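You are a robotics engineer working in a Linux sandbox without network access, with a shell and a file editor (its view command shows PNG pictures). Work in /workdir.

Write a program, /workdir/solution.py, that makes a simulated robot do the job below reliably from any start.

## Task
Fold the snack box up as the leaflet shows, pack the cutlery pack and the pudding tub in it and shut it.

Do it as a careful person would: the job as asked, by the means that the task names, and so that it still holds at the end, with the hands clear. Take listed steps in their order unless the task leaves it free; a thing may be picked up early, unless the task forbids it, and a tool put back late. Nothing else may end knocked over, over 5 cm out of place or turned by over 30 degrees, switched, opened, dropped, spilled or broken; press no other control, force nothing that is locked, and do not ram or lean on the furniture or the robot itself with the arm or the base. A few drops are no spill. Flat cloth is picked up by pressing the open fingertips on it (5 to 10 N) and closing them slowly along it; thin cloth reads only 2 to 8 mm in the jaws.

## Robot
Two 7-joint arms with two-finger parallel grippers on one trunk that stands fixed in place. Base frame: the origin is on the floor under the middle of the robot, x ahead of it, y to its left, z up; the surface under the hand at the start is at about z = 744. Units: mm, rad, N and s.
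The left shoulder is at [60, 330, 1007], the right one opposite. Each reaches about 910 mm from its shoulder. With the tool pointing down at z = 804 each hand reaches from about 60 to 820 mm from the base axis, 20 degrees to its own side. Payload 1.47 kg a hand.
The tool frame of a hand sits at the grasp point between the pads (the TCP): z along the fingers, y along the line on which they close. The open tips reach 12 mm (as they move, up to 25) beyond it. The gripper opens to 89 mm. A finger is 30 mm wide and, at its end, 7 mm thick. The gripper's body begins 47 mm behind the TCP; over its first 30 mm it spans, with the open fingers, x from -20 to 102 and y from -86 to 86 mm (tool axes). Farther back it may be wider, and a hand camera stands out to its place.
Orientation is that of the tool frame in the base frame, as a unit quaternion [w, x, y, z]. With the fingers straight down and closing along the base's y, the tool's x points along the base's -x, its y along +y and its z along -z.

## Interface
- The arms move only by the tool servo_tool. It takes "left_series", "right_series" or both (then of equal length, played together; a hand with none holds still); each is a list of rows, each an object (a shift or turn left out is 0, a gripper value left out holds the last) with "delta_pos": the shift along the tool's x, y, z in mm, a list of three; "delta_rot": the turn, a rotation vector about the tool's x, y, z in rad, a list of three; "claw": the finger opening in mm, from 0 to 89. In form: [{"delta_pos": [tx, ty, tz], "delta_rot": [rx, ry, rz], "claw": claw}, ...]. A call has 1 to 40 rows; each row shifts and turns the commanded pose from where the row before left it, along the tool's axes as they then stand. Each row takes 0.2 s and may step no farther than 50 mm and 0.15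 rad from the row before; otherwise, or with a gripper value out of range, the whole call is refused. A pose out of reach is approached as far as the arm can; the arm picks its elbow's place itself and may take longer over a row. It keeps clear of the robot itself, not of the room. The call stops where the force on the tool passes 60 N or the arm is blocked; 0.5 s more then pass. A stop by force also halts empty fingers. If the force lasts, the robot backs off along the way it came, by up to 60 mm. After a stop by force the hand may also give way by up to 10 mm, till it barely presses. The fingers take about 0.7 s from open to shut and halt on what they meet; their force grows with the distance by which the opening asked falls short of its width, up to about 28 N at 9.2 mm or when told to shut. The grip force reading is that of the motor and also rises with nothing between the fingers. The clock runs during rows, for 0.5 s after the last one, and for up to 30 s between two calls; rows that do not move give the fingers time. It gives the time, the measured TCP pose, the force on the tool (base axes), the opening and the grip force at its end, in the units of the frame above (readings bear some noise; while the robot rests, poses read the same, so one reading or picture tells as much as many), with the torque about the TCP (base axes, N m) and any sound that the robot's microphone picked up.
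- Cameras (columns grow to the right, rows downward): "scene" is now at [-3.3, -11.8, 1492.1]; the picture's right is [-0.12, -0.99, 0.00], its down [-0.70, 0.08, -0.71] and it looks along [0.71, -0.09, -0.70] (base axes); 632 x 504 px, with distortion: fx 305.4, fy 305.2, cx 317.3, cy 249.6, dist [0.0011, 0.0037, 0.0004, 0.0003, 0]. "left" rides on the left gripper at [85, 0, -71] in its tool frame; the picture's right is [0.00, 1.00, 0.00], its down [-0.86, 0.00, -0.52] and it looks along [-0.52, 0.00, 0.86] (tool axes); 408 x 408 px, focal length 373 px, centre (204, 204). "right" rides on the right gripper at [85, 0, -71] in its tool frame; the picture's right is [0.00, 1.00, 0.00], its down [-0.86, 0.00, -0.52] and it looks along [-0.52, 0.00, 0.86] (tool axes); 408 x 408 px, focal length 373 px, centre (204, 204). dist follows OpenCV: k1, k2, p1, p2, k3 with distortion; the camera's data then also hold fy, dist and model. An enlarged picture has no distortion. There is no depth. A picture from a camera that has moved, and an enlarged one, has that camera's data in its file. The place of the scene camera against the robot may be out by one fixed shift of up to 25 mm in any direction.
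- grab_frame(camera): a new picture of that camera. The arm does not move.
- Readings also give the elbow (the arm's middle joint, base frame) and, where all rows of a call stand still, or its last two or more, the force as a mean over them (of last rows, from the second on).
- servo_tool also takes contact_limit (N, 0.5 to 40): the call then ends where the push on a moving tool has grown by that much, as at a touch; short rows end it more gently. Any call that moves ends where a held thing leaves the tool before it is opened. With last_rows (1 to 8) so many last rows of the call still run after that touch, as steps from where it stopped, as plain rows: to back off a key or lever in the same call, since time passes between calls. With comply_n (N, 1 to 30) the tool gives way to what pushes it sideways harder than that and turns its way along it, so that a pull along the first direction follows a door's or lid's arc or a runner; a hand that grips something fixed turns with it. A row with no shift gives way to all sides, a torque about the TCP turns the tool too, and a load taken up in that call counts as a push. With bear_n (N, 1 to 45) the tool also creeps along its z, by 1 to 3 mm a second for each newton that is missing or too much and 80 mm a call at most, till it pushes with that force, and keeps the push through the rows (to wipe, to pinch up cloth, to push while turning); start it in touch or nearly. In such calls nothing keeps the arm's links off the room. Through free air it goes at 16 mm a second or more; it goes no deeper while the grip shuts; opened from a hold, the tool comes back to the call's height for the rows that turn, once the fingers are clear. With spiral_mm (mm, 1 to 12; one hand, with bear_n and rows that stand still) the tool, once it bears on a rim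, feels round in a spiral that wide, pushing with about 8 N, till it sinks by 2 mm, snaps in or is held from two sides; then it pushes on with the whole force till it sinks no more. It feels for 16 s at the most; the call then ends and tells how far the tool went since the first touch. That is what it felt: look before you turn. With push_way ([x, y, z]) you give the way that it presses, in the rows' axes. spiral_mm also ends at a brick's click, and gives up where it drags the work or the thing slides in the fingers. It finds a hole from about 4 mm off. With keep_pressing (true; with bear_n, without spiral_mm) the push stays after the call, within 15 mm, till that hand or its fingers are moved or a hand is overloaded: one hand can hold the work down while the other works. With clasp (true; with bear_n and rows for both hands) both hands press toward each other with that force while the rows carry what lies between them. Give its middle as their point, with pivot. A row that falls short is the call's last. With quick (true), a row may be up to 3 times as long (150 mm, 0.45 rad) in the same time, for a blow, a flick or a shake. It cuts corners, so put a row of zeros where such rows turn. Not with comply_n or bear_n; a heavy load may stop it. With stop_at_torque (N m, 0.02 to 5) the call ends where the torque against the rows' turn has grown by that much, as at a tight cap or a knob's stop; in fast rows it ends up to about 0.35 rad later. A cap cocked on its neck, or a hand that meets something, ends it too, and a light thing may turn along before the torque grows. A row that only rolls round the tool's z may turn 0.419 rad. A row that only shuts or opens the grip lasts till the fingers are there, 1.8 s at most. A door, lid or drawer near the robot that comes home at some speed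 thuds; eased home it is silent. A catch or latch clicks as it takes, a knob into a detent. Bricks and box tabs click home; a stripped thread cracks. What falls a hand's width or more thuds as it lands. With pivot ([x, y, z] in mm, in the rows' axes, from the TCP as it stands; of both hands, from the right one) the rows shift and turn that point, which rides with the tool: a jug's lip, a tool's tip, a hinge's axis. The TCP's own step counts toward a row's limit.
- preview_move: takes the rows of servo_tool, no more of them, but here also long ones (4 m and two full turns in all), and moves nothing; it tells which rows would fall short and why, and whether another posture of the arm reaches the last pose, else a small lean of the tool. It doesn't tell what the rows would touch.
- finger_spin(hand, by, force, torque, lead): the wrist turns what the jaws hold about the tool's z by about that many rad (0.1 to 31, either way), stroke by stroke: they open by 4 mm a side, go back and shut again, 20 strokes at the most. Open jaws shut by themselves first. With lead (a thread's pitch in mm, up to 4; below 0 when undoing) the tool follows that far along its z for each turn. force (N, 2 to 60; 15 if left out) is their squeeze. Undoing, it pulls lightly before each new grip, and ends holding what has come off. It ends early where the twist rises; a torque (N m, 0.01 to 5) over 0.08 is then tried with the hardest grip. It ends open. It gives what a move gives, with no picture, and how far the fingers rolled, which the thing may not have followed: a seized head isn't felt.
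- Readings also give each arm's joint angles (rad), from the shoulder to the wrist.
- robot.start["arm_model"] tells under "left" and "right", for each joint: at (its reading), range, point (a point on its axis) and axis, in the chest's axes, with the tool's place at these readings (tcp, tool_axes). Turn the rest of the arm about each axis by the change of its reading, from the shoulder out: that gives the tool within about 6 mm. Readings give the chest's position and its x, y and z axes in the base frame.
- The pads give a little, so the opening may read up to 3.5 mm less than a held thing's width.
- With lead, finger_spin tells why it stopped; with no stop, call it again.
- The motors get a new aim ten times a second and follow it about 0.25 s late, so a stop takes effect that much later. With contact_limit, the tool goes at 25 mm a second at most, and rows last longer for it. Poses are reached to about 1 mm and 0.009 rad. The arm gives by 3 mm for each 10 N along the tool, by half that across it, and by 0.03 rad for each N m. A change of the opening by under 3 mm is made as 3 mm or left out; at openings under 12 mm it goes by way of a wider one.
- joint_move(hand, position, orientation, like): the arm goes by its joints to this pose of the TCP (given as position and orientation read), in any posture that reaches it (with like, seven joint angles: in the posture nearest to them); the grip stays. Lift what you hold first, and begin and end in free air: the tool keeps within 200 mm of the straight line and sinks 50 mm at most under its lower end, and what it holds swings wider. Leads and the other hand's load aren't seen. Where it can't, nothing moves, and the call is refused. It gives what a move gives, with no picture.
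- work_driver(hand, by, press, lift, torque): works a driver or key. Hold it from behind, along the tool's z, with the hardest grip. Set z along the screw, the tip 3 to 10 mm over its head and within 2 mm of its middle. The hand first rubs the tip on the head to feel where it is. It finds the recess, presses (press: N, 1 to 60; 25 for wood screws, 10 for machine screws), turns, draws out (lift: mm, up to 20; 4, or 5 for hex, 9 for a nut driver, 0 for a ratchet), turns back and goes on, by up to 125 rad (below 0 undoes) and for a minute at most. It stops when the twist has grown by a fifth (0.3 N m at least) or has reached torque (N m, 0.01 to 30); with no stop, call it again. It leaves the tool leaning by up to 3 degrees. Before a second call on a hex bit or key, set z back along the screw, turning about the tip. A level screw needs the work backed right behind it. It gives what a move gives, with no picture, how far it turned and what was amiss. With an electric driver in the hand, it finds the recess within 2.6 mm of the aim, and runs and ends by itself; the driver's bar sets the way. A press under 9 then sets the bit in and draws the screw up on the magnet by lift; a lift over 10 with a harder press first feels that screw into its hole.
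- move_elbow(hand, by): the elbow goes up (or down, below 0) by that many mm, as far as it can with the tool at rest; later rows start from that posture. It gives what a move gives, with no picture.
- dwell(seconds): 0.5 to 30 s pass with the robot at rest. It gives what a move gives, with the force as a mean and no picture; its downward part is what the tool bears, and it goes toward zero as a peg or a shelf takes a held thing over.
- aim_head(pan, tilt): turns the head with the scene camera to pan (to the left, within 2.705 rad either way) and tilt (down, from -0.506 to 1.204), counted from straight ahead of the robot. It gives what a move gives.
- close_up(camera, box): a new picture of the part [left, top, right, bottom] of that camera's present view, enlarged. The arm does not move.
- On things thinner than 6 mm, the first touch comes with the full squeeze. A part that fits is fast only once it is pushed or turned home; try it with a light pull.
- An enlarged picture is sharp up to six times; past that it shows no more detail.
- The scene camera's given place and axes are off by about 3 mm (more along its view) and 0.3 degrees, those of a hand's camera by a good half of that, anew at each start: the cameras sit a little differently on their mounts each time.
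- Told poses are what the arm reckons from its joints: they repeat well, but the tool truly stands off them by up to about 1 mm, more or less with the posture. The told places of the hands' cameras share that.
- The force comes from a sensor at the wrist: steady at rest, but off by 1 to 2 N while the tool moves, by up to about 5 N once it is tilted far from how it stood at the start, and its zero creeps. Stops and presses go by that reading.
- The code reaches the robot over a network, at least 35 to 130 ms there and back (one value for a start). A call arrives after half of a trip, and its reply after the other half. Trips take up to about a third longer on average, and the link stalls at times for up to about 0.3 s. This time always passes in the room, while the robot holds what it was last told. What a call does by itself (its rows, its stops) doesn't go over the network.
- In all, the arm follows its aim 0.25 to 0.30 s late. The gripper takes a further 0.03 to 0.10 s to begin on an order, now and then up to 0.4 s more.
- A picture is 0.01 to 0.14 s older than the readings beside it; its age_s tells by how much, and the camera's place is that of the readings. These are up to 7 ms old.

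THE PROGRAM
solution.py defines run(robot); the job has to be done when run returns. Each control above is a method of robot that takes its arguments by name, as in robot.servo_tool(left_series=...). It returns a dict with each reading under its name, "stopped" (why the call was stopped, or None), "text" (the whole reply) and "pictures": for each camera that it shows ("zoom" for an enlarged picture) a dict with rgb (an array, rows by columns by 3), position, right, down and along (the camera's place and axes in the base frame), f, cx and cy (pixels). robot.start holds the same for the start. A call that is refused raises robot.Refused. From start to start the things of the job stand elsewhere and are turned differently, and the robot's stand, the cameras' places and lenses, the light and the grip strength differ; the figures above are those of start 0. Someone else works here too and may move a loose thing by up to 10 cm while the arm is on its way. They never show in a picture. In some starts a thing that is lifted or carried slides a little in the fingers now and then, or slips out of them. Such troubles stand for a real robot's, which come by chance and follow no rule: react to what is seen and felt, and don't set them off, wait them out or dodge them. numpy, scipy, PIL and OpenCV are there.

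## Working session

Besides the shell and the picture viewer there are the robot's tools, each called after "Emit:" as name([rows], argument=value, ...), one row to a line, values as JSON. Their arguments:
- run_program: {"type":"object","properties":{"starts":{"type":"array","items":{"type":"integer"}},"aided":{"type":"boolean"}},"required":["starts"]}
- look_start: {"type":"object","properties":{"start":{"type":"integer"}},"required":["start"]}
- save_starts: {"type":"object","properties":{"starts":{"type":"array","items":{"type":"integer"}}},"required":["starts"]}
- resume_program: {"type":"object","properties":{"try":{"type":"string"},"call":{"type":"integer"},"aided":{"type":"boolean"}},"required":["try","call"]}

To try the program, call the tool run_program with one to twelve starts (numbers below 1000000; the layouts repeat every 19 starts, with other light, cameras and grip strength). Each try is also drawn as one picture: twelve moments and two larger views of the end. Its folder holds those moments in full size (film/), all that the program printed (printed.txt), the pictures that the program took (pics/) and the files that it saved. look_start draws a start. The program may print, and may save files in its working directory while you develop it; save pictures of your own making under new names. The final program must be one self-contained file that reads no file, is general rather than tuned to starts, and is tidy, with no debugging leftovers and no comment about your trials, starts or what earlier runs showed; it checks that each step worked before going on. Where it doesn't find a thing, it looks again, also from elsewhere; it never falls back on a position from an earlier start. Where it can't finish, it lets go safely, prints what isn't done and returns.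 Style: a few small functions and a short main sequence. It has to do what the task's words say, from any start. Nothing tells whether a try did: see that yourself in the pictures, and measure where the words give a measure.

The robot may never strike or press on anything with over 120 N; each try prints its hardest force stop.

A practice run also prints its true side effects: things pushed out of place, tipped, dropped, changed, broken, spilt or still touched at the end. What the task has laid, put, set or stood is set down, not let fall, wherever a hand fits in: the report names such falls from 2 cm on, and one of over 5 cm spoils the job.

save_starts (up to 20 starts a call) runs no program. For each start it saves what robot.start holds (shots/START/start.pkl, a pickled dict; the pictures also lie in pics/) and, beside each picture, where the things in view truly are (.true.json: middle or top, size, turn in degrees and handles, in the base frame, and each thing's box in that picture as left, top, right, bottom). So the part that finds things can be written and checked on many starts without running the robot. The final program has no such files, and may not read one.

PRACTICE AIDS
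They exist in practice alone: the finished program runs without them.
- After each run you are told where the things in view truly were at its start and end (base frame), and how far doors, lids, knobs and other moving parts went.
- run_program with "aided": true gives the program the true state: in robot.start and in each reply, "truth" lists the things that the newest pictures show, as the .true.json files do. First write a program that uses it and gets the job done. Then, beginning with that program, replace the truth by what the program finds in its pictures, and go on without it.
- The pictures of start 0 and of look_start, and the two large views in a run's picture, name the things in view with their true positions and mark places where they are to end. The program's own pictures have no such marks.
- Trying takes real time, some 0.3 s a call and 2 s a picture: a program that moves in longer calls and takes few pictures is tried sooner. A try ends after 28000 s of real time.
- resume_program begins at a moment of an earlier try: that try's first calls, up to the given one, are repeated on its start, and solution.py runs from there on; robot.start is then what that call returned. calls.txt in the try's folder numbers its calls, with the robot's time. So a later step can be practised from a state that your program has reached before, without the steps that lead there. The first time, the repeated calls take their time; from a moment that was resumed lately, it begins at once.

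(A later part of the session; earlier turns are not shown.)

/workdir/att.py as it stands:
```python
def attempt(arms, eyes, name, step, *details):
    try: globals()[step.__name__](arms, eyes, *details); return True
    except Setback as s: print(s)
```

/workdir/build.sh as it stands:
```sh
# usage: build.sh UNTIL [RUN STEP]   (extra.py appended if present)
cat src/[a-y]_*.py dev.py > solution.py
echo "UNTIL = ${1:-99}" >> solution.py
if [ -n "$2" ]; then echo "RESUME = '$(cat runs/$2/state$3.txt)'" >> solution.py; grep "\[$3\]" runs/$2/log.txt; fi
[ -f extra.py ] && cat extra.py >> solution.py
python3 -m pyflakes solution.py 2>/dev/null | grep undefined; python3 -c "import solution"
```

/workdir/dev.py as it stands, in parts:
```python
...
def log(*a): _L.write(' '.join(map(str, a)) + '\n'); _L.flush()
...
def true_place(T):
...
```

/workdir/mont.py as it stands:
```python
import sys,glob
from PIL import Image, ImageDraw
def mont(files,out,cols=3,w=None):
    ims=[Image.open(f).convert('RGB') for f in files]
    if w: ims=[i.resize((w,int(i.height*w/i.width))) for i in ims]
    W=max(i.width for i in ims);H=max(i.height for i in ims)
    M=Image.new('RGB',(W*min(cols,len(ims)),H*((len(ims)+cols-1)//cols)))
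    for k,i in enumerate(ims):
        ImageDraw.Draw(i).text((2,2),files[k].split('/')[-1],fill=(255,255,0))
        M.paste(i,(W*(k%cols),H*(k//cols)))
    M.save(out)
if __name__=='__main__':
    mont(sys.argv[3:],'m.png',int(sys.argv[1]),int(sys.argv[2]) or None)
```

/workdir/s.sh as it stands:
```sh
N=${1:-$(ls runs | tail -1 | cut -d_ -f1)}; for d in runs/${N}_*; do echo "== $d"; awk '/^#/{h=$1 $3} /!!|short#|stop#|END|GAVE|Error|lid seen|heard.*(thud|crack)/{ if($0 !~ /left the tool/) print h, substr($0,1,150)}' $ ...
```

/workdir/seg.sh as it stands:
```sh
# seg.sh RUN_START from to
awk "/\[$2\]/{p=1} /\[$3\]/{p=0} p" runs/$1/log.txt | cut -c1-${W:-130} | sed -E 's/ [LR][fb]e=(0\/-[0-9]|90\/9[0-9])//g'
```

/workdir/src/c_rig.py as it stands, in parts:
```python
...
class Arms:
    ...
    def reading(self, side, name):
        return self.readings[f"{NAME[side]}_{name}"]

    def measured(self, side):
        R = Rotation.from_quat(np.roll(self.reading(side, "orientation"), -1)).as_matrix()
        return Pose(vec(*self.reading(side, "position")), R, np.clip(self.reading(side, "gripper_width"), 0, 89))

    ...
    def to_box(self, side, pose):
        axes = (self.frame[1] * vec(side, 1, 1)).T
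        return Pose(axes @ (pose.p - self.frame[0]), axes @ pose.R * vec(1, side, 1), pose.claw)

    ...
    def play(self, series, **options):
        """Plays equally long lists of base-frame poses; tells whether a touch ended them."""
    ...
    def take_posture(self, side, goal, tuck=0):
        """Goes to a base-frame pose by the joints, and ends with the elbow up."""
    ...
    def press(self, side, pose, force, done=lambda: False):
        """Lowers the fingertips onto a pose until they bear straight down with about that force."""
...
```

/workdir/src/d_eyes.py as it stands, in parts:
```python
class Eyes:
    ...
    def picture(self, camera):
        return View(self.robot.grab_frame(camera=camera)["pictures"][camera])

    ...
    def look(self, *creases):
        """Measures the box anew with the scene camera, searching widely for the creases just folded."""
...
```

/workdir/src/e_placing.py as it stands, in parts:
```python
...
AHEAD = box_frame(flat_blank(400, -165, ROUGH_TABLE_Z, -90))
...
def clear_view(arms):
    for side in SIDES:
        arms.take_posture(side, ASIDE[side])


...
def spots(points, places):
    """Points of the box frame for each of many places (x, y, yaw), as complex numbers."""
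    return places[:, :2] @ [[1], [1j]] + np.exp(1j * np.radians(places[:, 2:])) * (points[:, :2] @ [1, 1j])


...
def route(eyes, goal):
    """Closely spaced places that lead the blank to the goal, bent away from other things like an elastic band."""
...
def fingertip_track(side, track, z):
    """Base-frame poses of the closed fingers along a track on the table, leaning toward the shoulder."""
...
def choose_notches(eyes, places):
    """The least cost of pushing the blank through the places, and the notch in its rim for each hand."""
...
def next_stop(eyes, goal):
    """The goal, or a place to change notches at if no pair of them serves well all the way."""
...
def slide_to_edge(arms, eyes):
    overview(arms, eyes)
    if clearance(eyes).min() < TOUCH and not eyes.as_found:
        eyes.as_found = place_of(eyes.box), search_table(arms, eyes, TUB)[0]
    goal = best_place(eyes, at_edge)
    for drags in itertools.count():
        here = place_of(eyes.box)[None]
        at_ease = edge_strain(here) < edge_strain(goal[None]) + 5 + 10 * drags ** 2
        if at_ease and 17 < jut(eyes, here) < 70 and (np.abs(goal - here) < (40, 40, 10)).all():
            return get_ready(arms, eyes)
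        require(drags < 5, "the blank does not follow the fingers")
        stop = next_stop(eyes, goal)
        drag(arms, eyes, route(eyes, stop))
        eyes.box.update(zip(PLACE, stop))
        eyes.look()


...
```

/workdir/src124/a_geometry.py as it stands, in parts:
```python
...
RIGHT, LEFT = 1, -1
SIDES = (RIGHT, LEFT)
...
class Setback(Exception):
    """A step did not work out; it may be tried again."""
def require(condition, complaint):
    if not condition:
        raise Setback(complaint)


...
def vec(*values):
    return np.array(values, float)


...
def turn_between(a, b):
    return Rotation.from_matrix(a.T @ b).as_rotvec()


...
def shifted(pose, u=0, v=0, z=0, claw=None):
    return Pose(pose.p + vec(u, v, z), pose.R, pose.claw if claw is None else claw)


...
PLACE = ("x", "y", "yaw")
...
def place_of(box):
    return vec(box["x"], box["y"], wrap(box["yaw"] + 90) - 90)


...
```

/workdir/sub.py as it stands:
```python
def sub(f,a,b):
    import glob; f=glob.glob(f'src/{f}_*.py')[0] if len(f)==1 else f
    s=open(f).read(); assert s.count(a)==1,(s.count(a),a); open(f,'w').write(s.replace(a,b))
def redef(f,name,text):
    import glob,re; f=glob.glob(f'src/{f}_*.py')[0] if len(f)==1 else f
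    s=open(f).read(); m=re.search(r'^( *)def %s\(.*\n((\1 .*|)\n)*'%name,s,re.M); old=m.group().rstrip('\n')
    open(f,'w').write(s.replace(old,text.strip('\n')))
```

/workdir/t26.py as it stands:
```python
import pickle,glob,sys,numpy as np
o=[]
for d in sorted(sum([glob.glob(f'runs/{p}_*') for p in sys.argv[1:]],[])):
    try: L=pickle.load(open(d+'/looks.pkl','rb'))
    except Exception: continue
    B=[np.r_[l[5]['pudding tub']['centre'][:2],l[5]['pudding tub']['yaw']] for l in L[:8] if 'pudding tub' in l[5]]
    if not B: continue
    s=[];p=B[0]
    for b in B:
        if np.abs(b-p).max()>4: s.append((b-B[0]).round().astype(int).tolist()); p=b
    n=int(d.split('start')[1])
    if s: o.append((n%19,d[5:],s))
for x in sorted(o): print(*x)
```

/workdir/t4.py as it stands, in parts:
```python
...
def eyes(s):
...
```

Emit:
run_program(starts=[81,83,88,89,93], aided=true)

```text
start 81: the program ran to its end; ended at 1033 s after 472 calls; force stops 0; side effects: none; picture: runs/127_start81/film.png
truly, at the start (base frame, mm): snack box middle [550.0, -377.0, 751.0], turned -106.0 degrees; cutlery pack middle [693.0, 66.0, 766.0], turned -81.0 degrees; snack box inside top [554.0, -379.0, 752.0], turned -106.0 degrees; pudding tub middle [788.0, -32.0, 776.0], turned -169.0 degrees; snack box front wall middle [464.0, -353.0, 751.0], turned to 0.0 degrees (shut 90.0, open 0.0); snack box right front ear middle [432.0, -473.0, 751.0], turned to -0.0 degrees (shut 90.0, open 0.0); snack box right outer wall middle [514.0, -504.0, 751.0], turned to -0.0 degrees (shut 90.0, open 0.0); snack box right wall top middle [505.0, -537.0, 751.0], turned to -0.0 degrees (shut 90.0, open 0.0); snack box right inner wall middle [496.0, -568.0, 751.0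], turned to 0.0 degrees (shut 90.0, open 0.0); snack box back wall middle [636.0, -402.0, 751.0], turned to -0.0 degrees (shut 90.0, open 0.0); snack box right back ear middle [601.0, -521.0, 751.0], turned to 0.0 degrees (shut 90.0, open 0.0); snack box left front ear middle [500.0, -234.0, 751.0], turned to -0.0 degrees (shut 90.0, open 0.0); snack box left outer wall middle [586.0, -251.0, 751.0], turned to -0.0 degrees (shut 90.0, open 0.0); snack box left wall top middle [595.0, -218.0, 751.0], turned to 0.0 degrees (shut 90.0, open 0.0); snack box left back ear middle [669.0, -282.0, 751.0], turned to 0.0 degrees (shut 90.0, open 0.0); snack box lid middle [721.0, -426.0, 751.0], turned to 0.0 degrees (shut 90.0, open 0.0)
truly, at the end (base frame, mm): cutlery pack middle [606.0, -237.0, 760.0], turned -92.0 degrees; pudding tub middle [560.0, -234.0, 770.0], turned -148.0 degrees; snack box right wall top middle [561.0, -332.0, 813.0], turned to 88.8 degrees (shut 90.0, open 0.0); snack box left wall top middle [578.0, -135.0, 813.0], turned to 88.7 degrees (shut 90.0, open 0.0); snack box right outer wall middle [561.0, -334.0, 782.0], turned to 89.6 degrees (shut 90.0, open 0.0); snack box left outer wall middle [578.0, -133.0, 782.0], turned to 89.6 degrees (shut 90.0, open 0.0); snack box right inner wall middle [561.0, -329.0, 783.0], turned to 90.5 degrees (shut 90.0, open 0.0); snack box right lid wing middle [561.0, -324.0, 788.0], turned to 94.8 degrees (shut 90.0, open 0.0); snack box left lid wing middle [577.0, -144.0, 788.0], turned to 95.2 degrees (shut 90.0, open 0.0); white kitchen board middle [739.0, 40.0, 754.0], turned -169.0 degrees; snack box lid middle [569.0, -234.0, 811.0], turned to 91.0 degrees (shut 90.0, open 0.0); snack box front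 wall middle [511.0, -229.0, 782.0], turned to 89.4 degrees (shut 90.0, open 0.0); snack box tuck flap middle [513.0, -229.0, 781.0], turned to 88.6 degrees (shut 90.0, open 0.0); snack box back wall middle [627.0, -239.0, 782.0], turned to 91.0 degrees (shut 90.0, open 0.0)
truly, parts that move: snack box front wall turns from 90 (shut) to 0 (open) degrees: 0 at the start, 0 to 145.6 on the way, 89.4 at the end; snack box right front ear turns from 90 (shut) to 0 (open) degrees: -0 at the start, -17.5 to 158.8 on the way, 89.5 at the end; snack box right outer wall turns from 90 (shut) to 0 (open) degrees: -0 at the start, -0 to 90.5 on the way, 89.6 at the end; snack box right wall top turns from 90 (shut) to 0 (open) degrees: -0 at the start, -0 to 103.3 on the way, 88.8 at the end; snack box right inner wall turns from 90 (shut) to 0 (open) degrees: 0 at the start, 0 to 106.3 on the way, 90.5 at the end; snack box back wall turns from 90 (shut) to 0 (open) degrees: -0 at the start, -0 to 92.6 on the way, 91 at the end; snack box right back ear turns from 90 (shut) to 0 (open) degrees: 0 at the start, -6.7 to 158 on the way, 89.5 at the end; snack box left front ear turns from 90 (shut) to 0 (open) degrees: -0 at the start, -17.5 to 161.2 on the way, 89.5 at the end

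start 83: the program ran to its end; ended at 1054 s after 498 calls; force stops 0; side effects: none; picture: runs/127_start83/film.png
truly, at the start (base frame, mm): snack box middle [558.0, -281.0, 737.0], turned -85.0 degrees; cutlery pack middle [785.0, -23.0, 753.0], turned 150.0 degrees; snack box inside top [562.0, -280.0, 738.0], turned -85.0 degrees; pudding tub middle [649.0, -36.0, 763.0], turned 62.0 degrees; snack box right front ear middle [481.0, -413.0, 737.0], turned to 0.0 degrees (shut 90.0, open 0.0); snack box front wall middle [469.0, -289.0, 737.0], turned to -0.0 degrees (shut 90.0, open 0.0); snack box right outer wall middle [569.0, -412.0, 737.0], turned to 0.0 degrees (shut 90.0, open 0.0); snack box right wall top middle [572.0, -445.0, 737.0], turned to -0.0 degrees (shut 90.0, open 0.0); snack box right inner wall middle [575.0, -478.0, 737.0], turned to -0.0 degrees (shut 90.0, open 0.0); snack box left inner wall middle [540.0, -83.0, 737.0], turned to -0.0 degrees (shut 90.0, open 0.0); snack box right back ear middle [656.0, -397.0, 737.0], turned to -0.0 degrees (shut 90.0, open 0.0); snack box back wall middle [647.0, -273.0, 737.0], turned to 0.0 degrees (shut 90.0, open 0.0); snack box left wall top middle [543.0, -116.0, 737.0], turned to -0.0 degrees (shut 90.0, open 0.0); snack box left front ear middle [459.0, -165.0, 737.0], turned to -0.0 degrees (shut 90.0, open 0.0); snack box left outer wall middle [546.0, -149.0, 737.0], turned to -0.0 degrees (shut 90.0, open 0.0); white kitchen board middle [735.0, -42.0, 741.0], turned 62.0 degrees
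truly, at the end (base frame, mm): snack box middle [483.0, -295.0, 737.0], turned -100.0 degrees; cutlery pack middle [513.0, -304.0, 746.0], turned 81.0 degrees; pudding tub middle [470.0, -294.0, 756.0], turned 84.0 degrees; snack box right wall top middle [465.0, -392.0, 799.0], turned to 89.0 degrees (shut 90.0, open 0.0); snack box left wall top middle [500.0, -198.0, 799.0], turned to 88.9 degrees (shut 90.0, open 0.0); snack box right outer wall middle [465.0, -395.0, 768.0], turned to 89.6 degrees (shut 90.0, open 0.0); snack box right inner wall middle [466.0, -390.0, 769.0], turned to 90.3 degrees (shut 90.0, open 0.0); snack box right lid wing middle [466.0, -385.0, 774.0], turned to 93.9 degrees (shut 90.0, open 0.0); snack box left outer wall middle [500.0, -196.0, 768.0], turned to 89.6 degrees (shut 90.0, open 0.0); snack box left lid wing middle [498.0, -206.0, 774.0], turned to 95.2 degrees (shut 90.0, open 0.0); white kitchen board middle [735.0, -36.0, 740.0], turned 63.0 degrees; snack box lid middle [483.0, -295.0, 797.0], turned to 91.1 degrees (shut 90.0, open 0.0); snack box front wall middle [425.0, -285.0, 768.0], turned to 89.4 degrees (shut 90.0, open 0.0); snack box tuck flap middle [427.0, -285.0, 767.0], turned to 88.5 degrees (shut 90.0, open 0.0); snack box back wall middle [540.0, -305.0, 768.0], turned to 91.0 degrees (shut 90.0, open 0.0)
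truly, parts that move: snack box right front ear turns from 90 (shut) to 0 (open) degrees: 0 at the start, -16.2 to 157 on the way, 89.6 at the end; snack box front wall turns from 90 (shut) to 0 (open) degrees: -0 at the start, -0 to 145.3 on the way, 89.4 at the end; snack box right outer wall turns from 90 (shut) to 0 (open) degrees: 0 at the start, 0 to 90.5 on the way, 89.6 at the end; snack box right wall top turns from 90 (shut) to 0 (open) degrees: -0 at the start, -0 to 103.9 on the way, 89 at the end; snack box right inner wall turns from 90 (shut) to 0 (open) degrees: -0 at the start, -0 to 106.4 on the way, 90.3 at the end; snack box left inner wall turns from 90 (shut) to 0 (open) degrees: -0 at the start, -0.3 to 106.8 on the way, 90.4 at the end; snack box right back ear turns from 90 (shut) to 0 (open) degrees: -0 at the start, -1.2 to 151.9 on the way, 89.5 at the end; snack box back wall turns from 90 (shut) to 0 (open) degrees: 0 at the start, 0 to 94 on the way, 91 at the end

start 88: the program ran to its end; ended at 1094 s after 497 calls; force stops 0; side effects: none; picture: runs/127_start88/film.png
truly, at the start (base frame, mm): snack box middle [617.0, -158.0, 746.0], turned -179.0 degrees; cutlery pack middle [749.0, 197.0, 762.0], turned -130.0 degrees; snack box inside top [617.0, -162.0, 747.0], turned -179.0 degrees; pudding tub middle [736.0, 60.0, 771.0], turned 142.0 degrees; snack box right back ear middle [493.0, -248.0, 746.0], turned to 0.0 degrees (shut 90.0, open 0.0); snack box right lid wing middle [503.0, -339.0, 746.0], turned to 0.0 degrees (shut 90.0, open 0.0); snack box right wall top middle [451.0, -160.0, 746.0], turned to -0.0 degrees (shut 90.0, open 0.0); snack box right outer wall middle [485.0, -160.0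, 746.0], turned to -0.0 degrees (shut 90.0, open 0.0); snack box right inner wall middle [419.0, -161.0, 746.0], turned to -0.0 degrees (shut 90.0, open 0.0); snack box back wall middle [618.0, -248.0, 746.0], turned to -0.0 degrees (shut 90.0, open 0.0); snack box lid middle [619.0, -336.0, 746.0], turned to 0.0 degrees (shut 90.0, open 0.0); snack box right front ear middle [491.0, -72.0, 746.0], turned to -0.0 degrees (shut 90.0, open 0.0); snack box tuck flap middle [620.0, -421.0, 746.0], turned to -0.0 degrees (shut 90.0, open 0.0); snack box front wall middle [616.0, -69.0, 746.0], turned to 0.0 degrees (shut 90.0, open 0.0); snack box left lid wing middle [735.0, -336.0, 746.0], turned to 0.0 degrees (shut 90.0, open 0.0); snack box left back ear middle [742.0, -245.0, 746.0], turned to 0.0 degrees (shut 90.0, open 0.0)
truly, at the end (base frame, mm): snack box middle [544.0, -190.0, 746.0], turned -98.0 degrees; cutlery pack middle [579.0, -194.0, 756.0], turned 85.0 degrees; pudding tub middle [538.0, -189.0, 765.0], turned 157.0 degrees; snack box right wall top middle [530.0, -288.0, 808.0], turned to 88.4 degrees (shut 90.0, open 0.0); snack box left wall top middle [557.0, -92.0, 808.0], turned to 88.8 degrees (shut 90.0, open 0.0); snack box right outer wall middle [530.0, -290.0, 778.0], turned to 89.6 degrees (shut 90.0, open 0.0); snack box left outer wall middle [558.0, -90.0, 778.0], turned to 89.6 degrees (shut 90.0, open 0.0); snack box right inner wall middle [530.0, -285.0, 778.0], turned to 90.9 degrees (shut 90.0, open 0.0); snack box right lid wing middle [530.0, -279.0, 783.0], turned to 95.4 degrees (shut 90.0, open 0.0); snack box left inner wall middle [557.0, -95.0, 778.0], turned to 90.5 degrees (shut 90.0, open 0.0); snack box left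 lid wing middle [555.0, -100.0, 783.0], turned to 95.0 degrees (shut 90.0, open 0.0); white kitchen board middle [759.0, 144.0, 749.0], turned 142.0 degrees; snack box lid middle [544.0, -190.0, 806.0], turned to 90.9 degrees (shut 90.0, open 0.0); snack box front wall middle [485.0, -182.0, 777.0], turned to 89.3 degrees (shut 90.0, open 0.0); snack box tuck flap middle [487.0, -182.0, 776.0], turned to 88.7 degrees (shut 90.0, open 0.0); snack box back wall middle [601.0, -198.0, 777.0], turned to 91.0 degrees (shut 90.0, open 0.0)
truly, parts that move: snack box right back ear turns from 90 (shut) to 0 (open) degrees: 0 at the start, -1.3 to 152.3 on the way, 89.5 at the end; snack box right lid wing turns from 90 (shut) to 0 (open) degrees: 0 at the start, -0.3 to 159.8 on the way, 95.4 at the end; snack box right wall top turns from 90 (shut) to 0 (open) degrees: -0 at the start, -0.1 to 103.3 on the way, 88.4 at the end; snack box right outer wall turns from 90 (shut) to 0 (open) degrees: -0 at the start, -0 to 90.6 on the way, 89.6 at the end; snack box right inner wall turns from 90 (shut) to 0 (open) degrees: -0 at the start, -0 to 107.4 on the way, 90.9 at the end; snack box back wall turns from 90 (shut) to 0 (open) degrees: -0 at the start, -0 to 92.9 on the way, 91 at the end; snack box lid turns from 90 (shut) to 0 (open) degrees: 0 at the start, -1.8 to 91 on the way, 90.9 at the end; snack box right front ear turns from 90 (shut) to 0 (open) degrees: -0 at the start, -9.4 to 161.1 on the way, 90 at the end

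start 89: the program ran to its end; ended at 1073 s after 483 calls; force stops 0; side effects: none; picture: runs/127_start89/film.png
truly, at the start (base frame, mm): snack box middle [571.0, -302.0, 734.0], turned -168.0 degrees; cutlery pack middle [478.0, 179.0, 750.0], turned -108.0 degrees; snack box inside top [572.0, -306.0, 735.0], turned -168.0 degrees; pudding tub middle [518.0, 48.0, 759.0], turned 164.0 degrees; white kitchen board middle [507.0, 134.0, 737.0], turned 164.0 degrees; snack box right inner wall middle [377.0, -342.0, 734.0], turned to -0.0 degrees (shut 90.0, open 0.0); snack box right front ear middle [432.0, -241.0, 734.0], turned to -0.0 degrees (shut 90.0, open 0.0); snack box right wall top middle [409.0, -335.0, 734.0], turned to -0.0 degrees (shut 90.0, open 0.0); snack box right outer wall middle [442.0, -329.0, 734.0], turned to -0.0 degrees (shut 90.0, open 0.0); snack box right back ear middle [467.0, -413.0, 734.0], turned to 0.0 degrees (shut 90.0, open 0.0); snack box front wall middle [553.0, -215.0, 734.0], turned to 0.0 degrees (shut 90.0, open 0.0); snack box right lid wing middle [494.0, -501.0, 734.0], turned to 0.0 degrees (shut 90.0, open 0.0); snack box left front ear middle [675.0, -191.0, 734.0], turned to -0.0 degrees (shut 90.0, open 0.0); snack box back wall middle [589.0, -390.0, 734.0], turned to -0.0 degrees (shut 90.0, open 0.0)
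truly, at the end (base frame, mm): snack box middle [508.0, -279.0, 734.0], turned -100.0 degrees; cutlery pack middle [543.0, -286.0, 744.0], turned -98.0 degrees; pudding tub middle [499.0, -278.0, 753.0], turned -176.0 degrees; white kitchen board middle [507.0, 134.0, 737.0], turned 164.0 degrees; snack box left wall top middle [525.0, -182.0, 797.0], turned to 88.8 degrees (shut 90.0, open 0.0); snack box right wall top middle [491.0, -377.0, 797.0], turned to 88.7 degrees (shut 90.0, open 0.0); snack box left outer wall middle [525.0, -180.0, 766.0], turned to 89.6 degrees (shut 90.0, open 0.0); snack box right outer wall middle [490.0, -379.0, 766.0], turned to 89.6 degrees (shut 90.0, open 0.0); snack box left lid wing middle [523.0, -190.0, 771.0], turned to 95.0 degrees (shut 90.0, open 0.0); snack box right inner wall middle [491.0, -374.0, 766.0], turned to 90.6 degrees (shut 90.0, open 0.0); snack box right lid wing middle [491.0, -368.0, 771.0], turned to 94.9 degrees (shut 90.0, open 0.0); snack box lid middle [508.0, -279.0, 794.0], turned to 91.0 degrees (shut 90.0, open 0.0); snack box front wall middle [450.0, -269.0, 765.0], turned to 89.4 degrees (shut 90.0, open 0.0); snack box tuck flap middle [452.0, -270.0, 764.0], turned to 88.6 degrees (shut 90.0, open 0.0); snack box back wall middle [565.0, -289.0, 766.0], turned to 91.0 degrees (shut 90.0, open 0.0)
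truly, parts that move: snack box right inner wall turns from 90 (shut) to 0 (open) degrees: -0 at the start, -0 to 105.6 on the way, 90.6 at the end; snack box right front ear turns from 90 (shut) to 0 (open) degrees: -0 at the start, -17.1 to 159.9 on the way, 89.5 at the end; snack box right wall top turns from 90 (shut) to 0 (open) degrees: -0 at the start, -0 to 103.3 on the way, 88.7 at the end; snack box right outer wall turns from 90 (shut) to 0 (open) degrees: -0 at the start, -0 to 90.5 on the way, 89.6 at the end; snack box right back ear turns from 90 (shut) to 0 (open) degrees: 0 at the start, -1.3 to 157.1 on the way, 89.5 at the end; snack box front wall turns from 90 (shut) to 0 (open) degrees: 0 at the start, 0 to 145.5 on the way, 89.4 at the end; snack box right lid wing turns from 90 (shut) to 0 (open) degrees: 0 at the start, 0 to 159.1 on the way, 94.9 at the end; snack box left front ear turns from 90 (shut) to 0 (open) degrees: -0 at the start, -17.1 to 157.5 on the way, 89.5 at the end

start 93: the program ran to its end; ended at 1110 s after 502 calls; force stops 0; side effects: none; picture: runs/127_start93/film.png
truly, at the start (base frame, mm): snack box middle [595.0, -288.0, 747.0], turned -127.0 degrees; cutlery pack middle [758.0, 41.0, 762.0], turned 59.0 degrees; snack box inside top [598.0, -291.0, 748.0], turned -127.0 degrees; pudding tub middle [747.0, 178.0, 772.0], turned -29.0 degrees; snack box right front ear middle [450.0, -335.0, 747.0], turned to -0.0 degrees (shut 90.0, open 0.0); snack box front wall middle [523.0, -235.0, 747.0], turned to 0.0 degrees (shut 90.0, open 0.0); snack box right outer wall middle [516.0, -394.0, 747.0], turned to -0.0 degrees (shut 90.0, open 0.0); snack box right wall top middle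 [496.0, -421.0, 747.0], turned to 0.0 degrees (shut 90.0, open 0.0); snack box right inner wall middle [476.0, -447.0, 747.0], turned to 0.0 degrees (shut 90.0, open 0.0); snack box left front ear middle [598.0, -136.0, 747.0], turned to -0.0 degrees (shut 90.0, open 0.0); white kitchen board middle [739.0, 91.0, 750.0], turned -29.0 degrees; snack box right back ear middle [591.0, -440.0, 747.0], turned to 0.0 degrees (shut 90.0, open 0.0); snack box left outer wall middle [673.0, -182.0, 747.0], turned to -0.0 degrees (shut 90.0, open 0.0); snack box back wall middle [666.0, -342.0, 747.0], turned to -0.0 degrees (shut 90.0, open 0.0); snack box left wall top middle [693.0, -156.0, 747.0], turned to 0.0 degrees (shut 90.0, open 0.0)
truly, at the end (base frame, mm): snack box middle [539.0, -257.0, 747.0], turned -92.0 degrees; cutlery pack middle [575.0, -262.0, 756.0], turned -90.0 degrees; pudding tub middle [531.0, -258.0, 766.0], turned -15.0 degrees; snack box left wall top middle [542.0, -158.0, 809.0], turned to 88.8 degrees (shut 90.0, open 0.0); snack box right wall top middle [536.0, -356.0, 809.0], turned to 88.8 degrees (shut 90.0, open 0.0); snack box left outer wall middle [542.0, -156.0, 778.0], turned to 89.6 degrees (shut 90.0, open 0.0); snack box right outer wall middle [536.0, -358.0, 778.0], turned to 89.6 degrees (shut 90.0, open 0.0); snack box left lid wing middle [541.0, -167.0, 783.0], turned to 95.9 degrees (shut 90.0, open 0.0); snack box right inner wall middle [536.0, -353.0, 778.0], turned to 90.6 degrees (shut 90.0, open 0.0); snack box right lid wing middle [536.0, -348.0, 783.0], turned to 94.4 degrees (shut 90.0, open 0.0); white kitchen board middle [740.0, 90.0, 750.0], turned -28.0 degrees; snack box lid middle [539.0, -257.0,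 807.0], turned to 90.9 degrees (shut 90.0, open 0.0); snack box front wall middle [480.0, -255.0, 777.0], turned to 89.3 degrees (shut 90.0, open 0.0); snack box tuck flap middle [482.0, -255.0, 777.0], turned to 88.7 degrees (shut 90.0, open 0.0); snack box back wall middle [597.0, -259.0, 778.0], turned to 91.1 degrees (shut 90.0, open 0.0)
truly, parts that move: snack box right front ear turns from 90 (shut) to 0 (open) degrees: -0 at the start, -20.9 to 158.8 on the way, 89.6 at the end; snack box front wall turns from 90 (shut) to 0 (open) degrees: 0 at the start, 0 to 146.8 on the way, 89.3 at the end; snack box right outer wall turns from 90 (shut) to 0 (open) degrees: -0 at the start, -0 to 90.5 on the way, 89.6 at the end; snack box right wall top turns from 90 (shut) to 0 (open) degrees: 0 at the start, 0 to 103.4 on the way, 88.8 at the end; snack box right inner wall turns from 90 (shut) to 0 (open) degrees: 0 at the start, 0 to 105.4 on the way, 90.6 at the end; snack box left front ear turns from 90 (shut) to 0 (open) degrees: -0 at the start, -20.9 to 163.1 on the way, 89.5 at the end; snack box right back ear turns from 90 (shut) to 0 (open) degrees: 0 at the start, -1.3 to 158.9 on the way, 89.5 at the end; snack box left outer wall turns from 90 (shut) to 0 (open) degrees: -0 at the start, -2.9 to 90.5 on the way, 89.6 at the end
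```

```bash
cd /workdir; sh s.sh; python3 t26.py 127; for s in 81 83 88 89 93; do sh seg.sh 127_start$s 3 5 | grep -A1 route | grep -v '^--' | cut -c1-45 | paste - -; done
```

```text
== runs/127_start81
#425[18]   lid seen 90 91.0
#425[18] END #472 t=1032 calibrate+4=99 calibrate+6=99 clear_view+2=99
== runs/127_start83
#454[18]   lid seen 90 91.1
#454[18] END #498 t=1054 feel_table+3=61 feel_table+4=61 feel_table+6=61
== runs/127_start88
#451[18]   lid seen 88.0 90.9
#451[18] END #497 t=1094 feel_table+3=147 feel_table+4=147 feel_table+6=147
== runs/127_start89
#440[18]   lid seen 90 91.0
#440[18] END #483 t=1073 feel_table+3=50 feel_table+4=50 feel_table+6=50
== runs/127_start93
#458[18]   lid seen 85.5 90.9
#458[18] END #502 t=1110 calibrate+4=56 calibrate+6=56 clear_view+2=56
7 127_start83 [[-34, 12, -16], [-1, 5, 0]]
  route to [ 538. -250. -100.] 34 [70. 70.] 0	  box 542 -246 -100.8 err -0.5 0.5 0.2 z-0.2
  route to [ 538. -265.  -95.] 9 [-70.  70.] 	  box 538 -265 -95.1 err -1.0 0.6 -0.1 z-0.2
  route to [ 472. -235.  -95.] 27 [70. 70.] 2	  box 454 -227 -101.9 err -0.3 -2.4 0.4 z-1.2
  route to [ 558. -282.  -85.] 42 [131. -70.]	  box 558 -282 -84.8 err -1.9 -0.9 0.5 z-1.2
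  route to [ 490. -295.  -95.] 20 [70. 70.] 2	  box 489 -296 -95.2 err -1.6 -0.6 0.2 z-1.2
  route to [ 548. -248. -132.] 47 [131. -70.]	  box 550 -254 -132.4 err -0.2 0.4 0.1 z0.7
  route to [ 502. -175. -100.] 35 [70. 70.] 0	  box 505 -172 -99.8 err 0.2 0.6 0.1 z0.7
  route to [ 538. -190.  -95.] 11 [131. -70.]	  box 538 -188 -95.0 err -0.8 0.3 0.1 z0.7
  route to [ 449. -331. -148.] 37 [131. -70.]	  box 463 -339 -142.3 err -1.1 0.7 -0.1 z-0.5
  route to [ 430. -265. -100.] 39 [131.  70.]	  box 432 -270 -99.2 err 0.0 0.2 -0.4 z-0.5
  route to [ 478. -280. -100.] 13 [131. -70.]	  box 477 -280 -100.3 err -1.5 -0.3 -0.1 z-0.
  route to [ 526. -250. -100.] 29 [70. 70.] 0	  box 565 -269 -118.3 err -2.3 -0.8 0.8 z-1.0
  route to [ 526. -250. -100.] 19 [70. 70.] 0	  box 550 -252 -111.1 err -2.5 -1.4 0.4 z-1.0
  route to [ 526. -250. -100.] 12 [70. 70.] 0	  box 510 -236 -104.5 err -2.0 -1.3 0.4 z-1.0
  route to [ 538. -250.  -95.] 12 [131. -70.]	  box 535 -250 -94.8 err -3.0 -0.6 0.2 z-1.0
```

```bash
cd /workdir; cat att.py - > extra.py <<'E'
def drag(arms, eyes, places):
    arms.frame, series = AHEAD, {}
    for side, track in zip(SIDES, spots(choose_notches(eyes, places)[1], places).T):
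        overrun = track[-1] + vec(4, 7, 10) * np.exp(1j * np.angle(track[-1] - track[-2]))
        poses = fingertip_track(side, np.append(track, overrun), eyes.box["z"])
        arms.take_posture(side, shifted(poses[0], z=140)); log('zero',arms.reading(side,'wrist_force'))
        arms.press(side, arms.to_box(side, poses[0]), 11)
        series[side] = [shifted(pose, z=arms.aim[side].p[2] - poses[0].p[2]) for pose in poses]; log('dz',arms.aim[side].p[2] - poses[0].p[2])
    for k in range(0,len(poses),4):
        eyes.picture('left')
        log(k,np.round(arms.measured(LEFT).p-poses[max(k-1,0)].p,1),np.round(np.degrees(turn_between(arms.measured(LEFT).R,poses[max(k-1,0)].R)),1),arms.reading(LEFT,'wrist_force'),arms.reading(RIGHT,'wrist_force'),np.round(arms.reading(LEFT,'joint angles'),1), true_place(eyes.robot.T).round() if 'snack box' in eyes.robot.T else '')
        arms.play({s:p[k:k+4] for s,p in series.items()})
    raise Setback('x')
E
sh build.sh 3 127_start93 3
```

```text
#17 t=36 [3] raise the front wall
```

Emit:
resume_program(try="127_start93", call=17, aided=true)

```text
start 93: the program ran to its end; ended at 72 s after 35 calls; force stops 0; side effects: snack box right back ear is still touched; snack box left roll is still touched; snack box left inner is still touched; picture: runs/128_start93/film.png
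truly, at the start (base frame, mm): snack box middle [595.0, -288.0, 747.0], turned -127.0 degrees; cutlery pack middle [758.0, 41.0, 762.0], turned 59.0 degrees; snack box inside top [598.0, -291.0, 748.0], turned -127.0 degrees; pudding tub middle [747.0, 178.0, 772.0], turned -29.0 degrees; snack box right front ear middle [450.0, -335.0, 747.0], turned to -0.0 degrees (shut 90.0, open 0.0); snack box front wall middle [523.0, -235.0, 747.0], turned to 0.0 degrees (shut 90.0, open 0.0); snack box right outer wall middle [516.0, -394.0, 747.0], turned to -0.0 degrees (shut 90.0, open 0.0); snack box right wall top middle [496.0, -421.0, 747.0], turned to 0.0 degrees (shut 90.0, open 0.0); snack box right inner wall middle [476.0, -447.0, 747.0], turned to 0.0 degrees (shut 90.0, open 0.0); snack box left front ear middle [598.0, -136.0, 747.0], turned to -0.0 degrees (shut 90.0, open 0.0); white kitchen board middle [739.0, 91.0, 750.0], turned -29.0 degrees; snack box right back ear middle [591.0, -440.0, 747.0], turned to 0.0 degrees (shut 90.0, open 0.0); snack box left outer wall middle [673.0, -182.0, 747.0], turned to -0.0 degrees (shut 90.0, open 0.0); snack box back wall middle [666.0, -342.0, 747.0], turned to -0.0 degrees (shut 90.0, open 0.0); snack box left wall top middle [693.0, -156.0, 747.0], turned to 0.0 degrees (shut 90.0, open 0.0)
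truly, at the end (base frame, mm): snack box middle [563.0, -263.0, 747.0], turned -117.0 degrees; cutlery pack middle [758.0, 41.0, 762.0], turned 59.0 degrees; snack box inside top [566.0, -265.0, 748.0], turned -117.0 degrees; snack box right back ear middle [584.0, -414.0, 747.0], turned to -0.0 degrees (shut 90.0, open 0.0); snack box left wall top middle [638.0, -116.0, 747.0], turned to -0.3 degrees (shut 90.0, open 0.0); snack box left inner wall middle [653.0, -87.0, 747.0], turned to 0.3 degrees (shut 90.0, open 0.0); snack box left outer wall middle [623.0, -146.0, 747.0], turned to -0.0 degrees (shut 90.0, open 0.0); snack box left front ear middle [541.0, -112.0, 747.0], turned to 0.0 degrees (shut 90.0, open 0.0); snack box right outer wall middle [503.0, -380.0, 747.0], turned to 0.0 degrees (shut 90.0, open 0.0); snack box right wall top middle [487.0, -410.0, 747.0], turned to 0.0 degrees (shut 90.0, open 0.0); snack box right lid wing middle [670.0, -448.0, 747.0], turned to 0.0 degrees (shut 90.0, open 0.0); snack box right inner wall middle [472.0, -439.0, 747.0], turned to 0.0 degrees (shut 90.0, open 0.0); snack box left back ear middle [698.0, -192.0, 747.0], turned to 0.0 degrees (shut 90.0, open 0.0); snack box back wall middle [643.0, -304.0, 747.0], turned to -0.0 degrees (shut 90.0, open 0.0); snack box lid middle [721.0, -344.0, 747.0], turned to 0.0 degrees (shut 90.0, open 0.0); snack box right front ear middle [428.0, -334.0, 747.0], turned to 0.0 degrees (shut 90.0, open 0.0)
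truly, parts that move: snack box right front ear turns from 90 (shut) to 0 (open) degrees: -0 at the start, -0 to -0 on the way, 0 at the end; snack box front wall turns from 90 (shut) to 0 (open) degrees: 0 at the start, 0 to 0 on the way, 0 at the end; snack box right outer wall turns from 90 (shut) to 0 (open) degrees: -0 at the start, -0 to -0 on the way, 0 at the end; snack box right wall top turns from 90 (shut) to 0 (open) degrees: 0 at the start, 0 to 0 on the way, 0 at the end; snack box right inner wall turns from 90 (shut) to 0 (open) degrees: 0 at the start, 0 to 0 on the way, 0 at the end; snack box left front ear turns from 90 (shut) to 0 (open) degrees: -0 at the start, -0 to -0 on the way, 0 at the end; snack box right back ear turns from 90 (shut) to 0 (open) degrees: 0 at the start, -0.1 to 0 on the way, -0 at the end; snack box left outer wall turns from 90 (shut) to 0 (open) degrees: -0 at the start, -0 to -0 on the way, -0 at the end
x
```

```bash
cd /workdir; R=runs/$(ls runs | tail -1); cat $R/log.txt | cut -c1-170; python3 mont.py 4 300 $(ls $R/pics/*left.png | tail -8)
```

```text
#17 t=0 [3] raise the front wall
  box 593 -289 -126.4 err -2.0 -0.7 0.6 z-1.0
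  route to [ 526. -250. -100.] 29 [70. 70.] 0
zero [0.6, -1.2, -0.2]
dz -7.5499999999999545
zero [0.0, -0.6, -0.6]
dz -10.149999999999977
0 [ 1.6 -0.2  0.5] [-0.1 -0.7  0.1] [-2.2, 0.9, 10.2] [0.5, -0.7, 9.9] [ 0.6  1.4  0.   0.7 -0.   0.2  0. ] [ 595. -288. -127.]
4 [ 2.8 -2.8  0.7] [-0.3 -1.2  0.2] [3.9, -4.1, 7.3] [-7.6, -1.4, 13.1] [ 0.6  1.3  0.   0.8 -0.   0.2  0. ] [ 592. -287. -126.]
8 [ 3.3 -3.4  1.4] [-0.4 -1.3  0.3] [3.9, -4.4, 7.6] [-5.8, -5.1, 12.1] [ 0.6  1.2  0.   0.9 -0.   0.3  0. ] [ 582. -281. -123.]
12 [ 3.2 -3.3  0.4] [-0.2 -1.   0.1] [4.8, -3.8, 7.4] [-4.7, -6.3, 11.4] [ 0.6  1.2  0.   1.  -0.   0.4  0. ] [ 570. -275. -120.]
16 [ 3.8 -4.3  1.9] [-0.1 -1.3 -0. ] [4.4, -4.6, 9.6] [-2.6, -6.4, 10.5] [ 0.6  1.1  0.   1.2 -0.   0.3  0. ] [ 566. -272. -119.]
20 [ 4.9 -4.5  2.3] [-0.1 -1.3  0.1] [5.0, -4.1, 9.4] [-3.9, -10.4, 10.8] [ 0.6  1.   0.   1.4 -0.   0.3  0. ] [ 566. -272. -119.]
24 [ 5.7 -4.3  2.1] [-0.3 -1.4  0.1] [5.2, -3.1, 9.9] [-3.1, -12.4, 10.6] [ 0.6  0.9  0.   1.5 -0.1  0.2  0. ] [ 565. -268. -118.]
28 [ 6.  -3.7  2.3] [-0.3 -1.4  0.1] [5.3, -2.7, 10.6] [-1.8, -6.8, 11.7] [ 0.6  0.8  0.   1.6 -0.1  0.1  0. ] [ 563. -263. -117.]
!! x
GAVE UP
```

View /workdir/m.png

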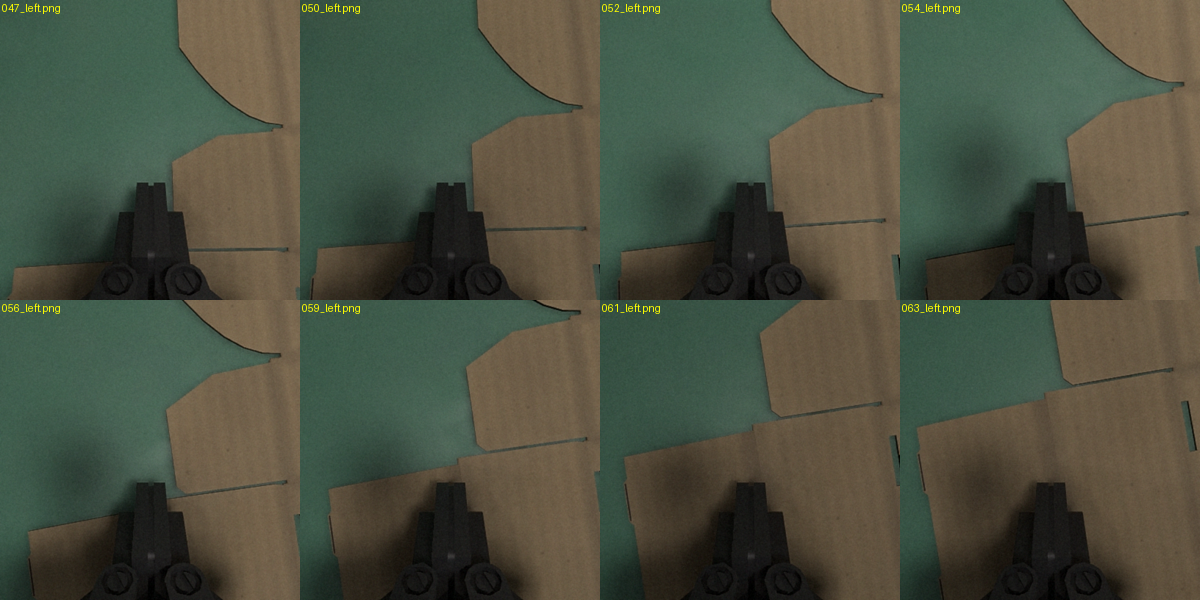

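```bash
cd /workdir; rm extra.py; sed -i 's/arms.press(side, arms.to_box(side, poses\[0\]), 11)/arms.press(side, arms.to_box(side, poses[0]), 17)/' src/e_placing.py; sh build.sh 3
```

```text
(no output)
```

Emit:
run_program(starts=[93,85], aided=true)

```text
start 93: the program ran to its end; ended at 170 s after 91 calls; force stops 0; side effects: none; picture: runs/129_start93/film.png
truly, at the start (base frame, mm): snack box middle [595.0, -288.0, 747.0], turned -127.0 degrees; cutlery pack middle [758.0, 41.0, 762.0], turned 59.0 degrees; snack box inside top [598.0, -291.0, 748.0], turned -127.0 degrees; pudding tub middle [747.0, 178.0, 772.0], turned -29.0 degrees; snack box right front ear middle [450.0, -335.0, 747.0], turned to -0.0 degrees (shut 90.0, open 0.0); snack box front wall middle [523.0, -235.0, 747.0], turned to 0.0 degrees (shut 90.0, open 0.0); snack box right outer wall middle [516.0, -394.0, 747.0], turned to -0.0 degrees (shut 90.0, open 0.0); snack box right wall top middle [496.0, -421.0, 747.0], turned to 0.0 degrees (shut 90.0, open 0.0); snack box right inner wall middle [476.0, -447.0, 747.0], turned to 0.0 degrees (shut 90.0, open 0.0); snack box left front ear middle [598.0, -136.0, 747.0], turned to -0.0 degrees (shut 90.0, open 0.0); white kitchen board middle [739.0, 91.0, 750.0], turned -29.0 degrees; snack box right back ear middle [591.0, -440.0, 747.0], turned to 0.0 degrees (shut 90.0, open 0.0); snack box left outer wall middle [673.0, -182.0, 747.0], turned to -0.0 degrees (shut 90.0, open 0.0); snack box back wall middle [666.0, -342.0, 747.0], turned to -0.0 degrees (shut 90.0, open 0.0); snack box left wall top middle [693.0, -156.0, 747.0], turned to 0.0 degrees (shut 90.0, open 0.0)
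truly, at the end (base frame, mm): snack box middle [516.0, -239.0, 747.0], turned -110.0 degrees; cutlery pack middle [758.0, 41.0, 762.0], turned 59.0 degrees; snack box inside top [520.0, -240.0, 748.0], turned -110.0 degrees; pudding tub middle [747.0, 178.0, 772.0], turned -29.0 degrees; snack box right inner wall middle [448.0, -425.0, 747.0], turned to 0.0 degrees (shut 90.0, open 0.0); snack box left inner wall middle [584.0, -53.0, 747.0], turned to 0.0 degrees (shut 90.0, open 0.0); snack box right wall top middle [459.0, -394.0, 747.0], turned to 0.0 degrees (shut 90.0, open 0.0); snack box right front ear middle [413.0, -333.0, 776.0], turned to -9.3 degrees (shut 90.0, open 0.0); snack box left front ear middle [499.0, -100.0, 776.0], turned to -9.3 degrees (shut 90.0, open 0.0); snack box left wall top middle [573.0, -84.0, 747.0], turned to -0.0 degrees (shut 90.0, open 0.0); snack box right outer wall middle [470.0, -363.0, 747.0], turned to -0.0 degrees (shut 90.0, open 0.0); white kitchen board middle [739.0, 91.0, 750.0], turned -29.0 degrees; snack box left outer wall middle [561.0, -115.0, 747.0], turned to 0.0 degrees (shut 90.0, open 0.0); snack box right back ear middle [556.0, -386.0, 747.0], turned to 0.0 degrees (shut 90.0, open 0.0); snack box left back ear middle [641.0, -153.0, 747.0], turned to 0.0 degrees (shut 90.0, open 0.0); snack box right lid wing middle [644.0, -410.0, 747.0], turned to 0.0 degrees (shut 90.0, open 0.0)
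truly, parts that move: snack box right front ear turns from 90 (shut) to 0 (open) degrees: -0 at the start, -22.2 to -0 on the way, -9.3 at the end; snack box front wall turns from 90 (shut) to 0 (open) degrees: 0 at the start, 0 to 147.2 on the way, 87.4 at the end; snack box right outer wall turns from 90 (shut) to 0 (open) degrees: -0 at the start, -0 to -0 on the way, -0 at the end; snack box right wall top turns from 90 (shut) to 0 (open) degrees: 0 at the start, 0 to 0 on the way, 0 at the end; snack box right inner wall turns from 90 (shut) to 0 (open) degrees: 0 at the start, 0 to 0 on the way, 0 at the end; snack box left front ear turns from 90 (shut) to 0 (open) degrees: -0 at the start, -22.2 to -0 on the way, -9.3 at the end; snack box right back ear turns from 90 (shut) to 0 (open) degrees: 0 at the start, 0 to 0 on the way, 0 at the end; snack box left outer wall turns from 90 (shut) to 0 (open) degrees: -0 at the start, -0 to -0 on the way, 0 at the end

start 85: the program ran to its end; ended at 175 s after 93 calls; force stops 1, the hardest at 66 N; side effects: none; picture: runs/129_start85/film.png
truly, at the start (base frame, mm): snack box middle [439.0, -170.0, 742.0], turned -31.0 degrees; cutlery pack middle [537.0, 278.0, 758.0], turned 154.0 degrees; snack box inside top [441.0, -166.0, 743.0], turned -31.0 degrees; pudding tub middle [401.0, 256.0, 767.0], turned 66.0 degrees; snack box back wall middle [485.0, -93.0, 742.0], turned to -0.0 degrees (shut 90.0, open 0.0); snack box left back ear middle [377.0, -31.0, 742.0], turned to 0.0 degrees (shut 90.0, open 0.0); snack box left outer wall middle [326.0, -102.0, 742.0], turned to -0.0 degrees (shut 90.0, open 0.0); snack box front wall middle [393.0, -247.0, 742.0], turned to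 0.0 degrees (shut 90.0, open 0.0); white kitchen board middle [489.0, 255.0, 745.0], turned 66.0 degrees; snack box lid middle [530.0, -17.0, 742.0], turned to 0.0 degrees (shut 90.0, open 0.0); snack box right back ear middle [591.0, -158.0, 742.0], turned to 0.0 degrees (shut 90.0, open 0.0); snack box right outer wall middle [553.0, -237.0, 742.0], turned to -0.0 degrees (shut 90.0, open 0.0); snack box left wall top middle [297.0, -85.0, 742.0], turned to -0.0 degrees (shut 90.0, open 0.0); snack box left front ear middle [287.0, -182.0, 742.0], turned to -0.0 degrees (shut 90.0, open 0.0); snack box left lid wing middle [431.0, 44.0, 742.0], turned to 0.0 degrees (shut 90.0, open 0.0); snack box right wall top middle [581.0, -254.0, 742.0], turned to -0.0 degrees (shut 90.0, open 0.0)
truly, at the end (base frame, mm): snack box middle [347.0, -189.0, 742.0], turned -90.0 degrees; cutlery pack middle [537.0, 278.0, 758.0], turned 154.0 degrees; snack box inside top [351.0, -189.0, 743.0], turned -90.0 degrees; pudding tub middle [401.0, 256.0, 767.0], turned 66.0 degrees; snack box left inner wall middle [347.0, 9.0, 742.0], turned to 0.0 degrees (shut 90.0, open 0.0); snack box right inner wall middle [348.0, -387.0, 742.0], turned to 0.0 degrees (shut 90.0, open 0.0); snack box left wall top middle [347.0, -24.0, 742.0], turned to 0.0 degrees (shut 90.0, open 0.0); snack box right wall top middle [348.0, -354.0, 742.0], turned to -0.0 degrees (shut 90.0, open 0.0); white kitchen board middle [489.0, 255.0, 745.0], turned 66.0 degrees; snack box left back ear middle [435.0, -64.0, 742.0], turned to 0.0 degrees (shut 90.0, open 0.0); snack box left outer wall middle [347.0, -57.0, 742.0], turned to -0.0 degrees (shut 90.0, open 0.0); snack box right back ear middle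 [435.0, -313.0, 742.0], turned to 0.0 degrees (shut 90.0, open 0.0); snack box right outer wall middle [348.0, -321.0, 742.0], turned to 0.0 degrees (shut 90.0, open 0.0); snack box left front ear middle [283.0, -65.0, 772.0], turned to -9.6 degrees (shut 90.0, open 0.0); snack box right front ear middle [283.0, -313.0, 772.0], turned to -9.6 degrees (shut 90.0, open 0.0); snack box left lid wing middle [526.0, -73.0, 742.0], turned to 0.1 degrees (shut 90.0, open 0.0)
truly, parts that move: snack box back wall turns from 90 (shut) to 0 (open) degrees: -0 at the start, -0 to -0 on the way, -0 at the end; snack box left back ear turns from 90 (shut) to 0 (open) degrees: 0 at the start, -0.1 to 0.2 on the way, 0 at the end; snack box left outer wall turns from 90 (shut) to 0 (open) degrees: -0 at the start, -0 to -0 on the way, -0 at the end; snack box front wall turns from 90 (shut) to 0 (open) degrees: 0 at the start, 0 to 147.3 on the way, 87.5 at the end; snack box lid turns from 90 (shut) to 0 (open) degrees: 0 at the start, 0 to 0 on the way, 0 at the end; snack box right back ear turns from 90 (shut) to 0 (open) degrees: 0 at the start, 0 to 0 on the way, 0 at the end; snack box right outer wall turns from 90 (shut) to 0 (open) degrees: -0 at the start, -0 to -0 on the way, 0 at the end; snack box left wall top turns from 90 (shut) to 0 (open) degrees: -0 at the start, -0 to -0 on the way, 0 at the end
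Trying to raise the front wall: stopped in row 38 (left hand): the force on the tool passed its limit at 66 N (the readings are from after the stop); the commanded pose is now the measured one.
```

```bash
cd /workdir; cat > dr.sh <<'E'
N=${1:-$(ls runs | tail -1 | cut -d_ -f1)}; for d in runs/${N}_*; do echo $d; sh seg.sh ${d#runs/} 3 4 | grep -A1 route | grep -v '^--' | sed 's/ err.*//' | paste - -; done
E
sh dr.sh
```

```text
runs/129_start85
  route to [ 346. -190.  -90.] 52 [ 70. 131.] 0	  stop#35 drag+9 stopped in row 38 (left hand): the force on the tool passed its limit at 66 N (the reading
  route to [ 346. -190.  -90.] 36 [70. 70.] 0	  box 346 -190 -89.4
runs/129_start93
  route to [ 526. -250. -100.] 29 [70. 70.] 0	  box 490 -221 -116.6
  route to [ 526. -250. -100.] 21 [131. 131.] 0	  box 513 -240 -109.6
```

```bash
cd /workdir; cat > p.py <<'E'
from sub import *
redef('e','drag','''
def drag(arms, eyes, places):
    """Slides the blank through the places, caged between two fingertips on the table, for as long as it follows."""
    arms.frame, series = AHEAD, {}
    for side, track in zip(SIDES, spots(choose_notches(eyes, places)[1], places).T):
        overrun = track[-1] + vec(4, 7, 10) * np.exp(1j * np.angle(track[-1] - track[-2]))
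        poses = fingertip_track(side, np.append(track, overrun), eyes.box["z"])
        arms.take_posture(side, shifted(poses[0], z=140))
        arms.press(side, arms.to_box(side, poses[0]), 11)
        series[side] = [shifted(pose, z=arms.aim[side].p[2] - poses[0].p[2]) for pose in poses]
    for done in range(0, len(series[RIGHT]), 12):
        stopped = arms.play({side: series[side][done:done + 12] for side in SIDES})
        require(not stopped, stopped)
        expected = places[:done + 12][-1]
        eyes.box.update(zip(PLACE, expected))
        if (np.abs(place_of(eyes.look()) - expected) > (28, 28, 11)).any():
            break
    arms.play({side: [shifted(arms.aim[side], z=z) for z in (6, 15, 50, 95, 140)] for side in SIDES})
    clear_view(arms)
    eyes.look()
''')
sub('e','''        require(drags < 5, "the blank does not follow the fingers")
        stop = next_stop(eyes, goal)
        drag(arms, eyes, route(eyes, stop))
        eyes.box.update(zip(PLACE, stop))
        eyes.look()
''','''        require(drags < 6, "the blank does not follow the fingers")
        drag(arms, eyes, route(eyes, next_stop(eyes, goal)))
''')
E
python3 p.py; sh build.sh 3
```

```text
(no output)
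```

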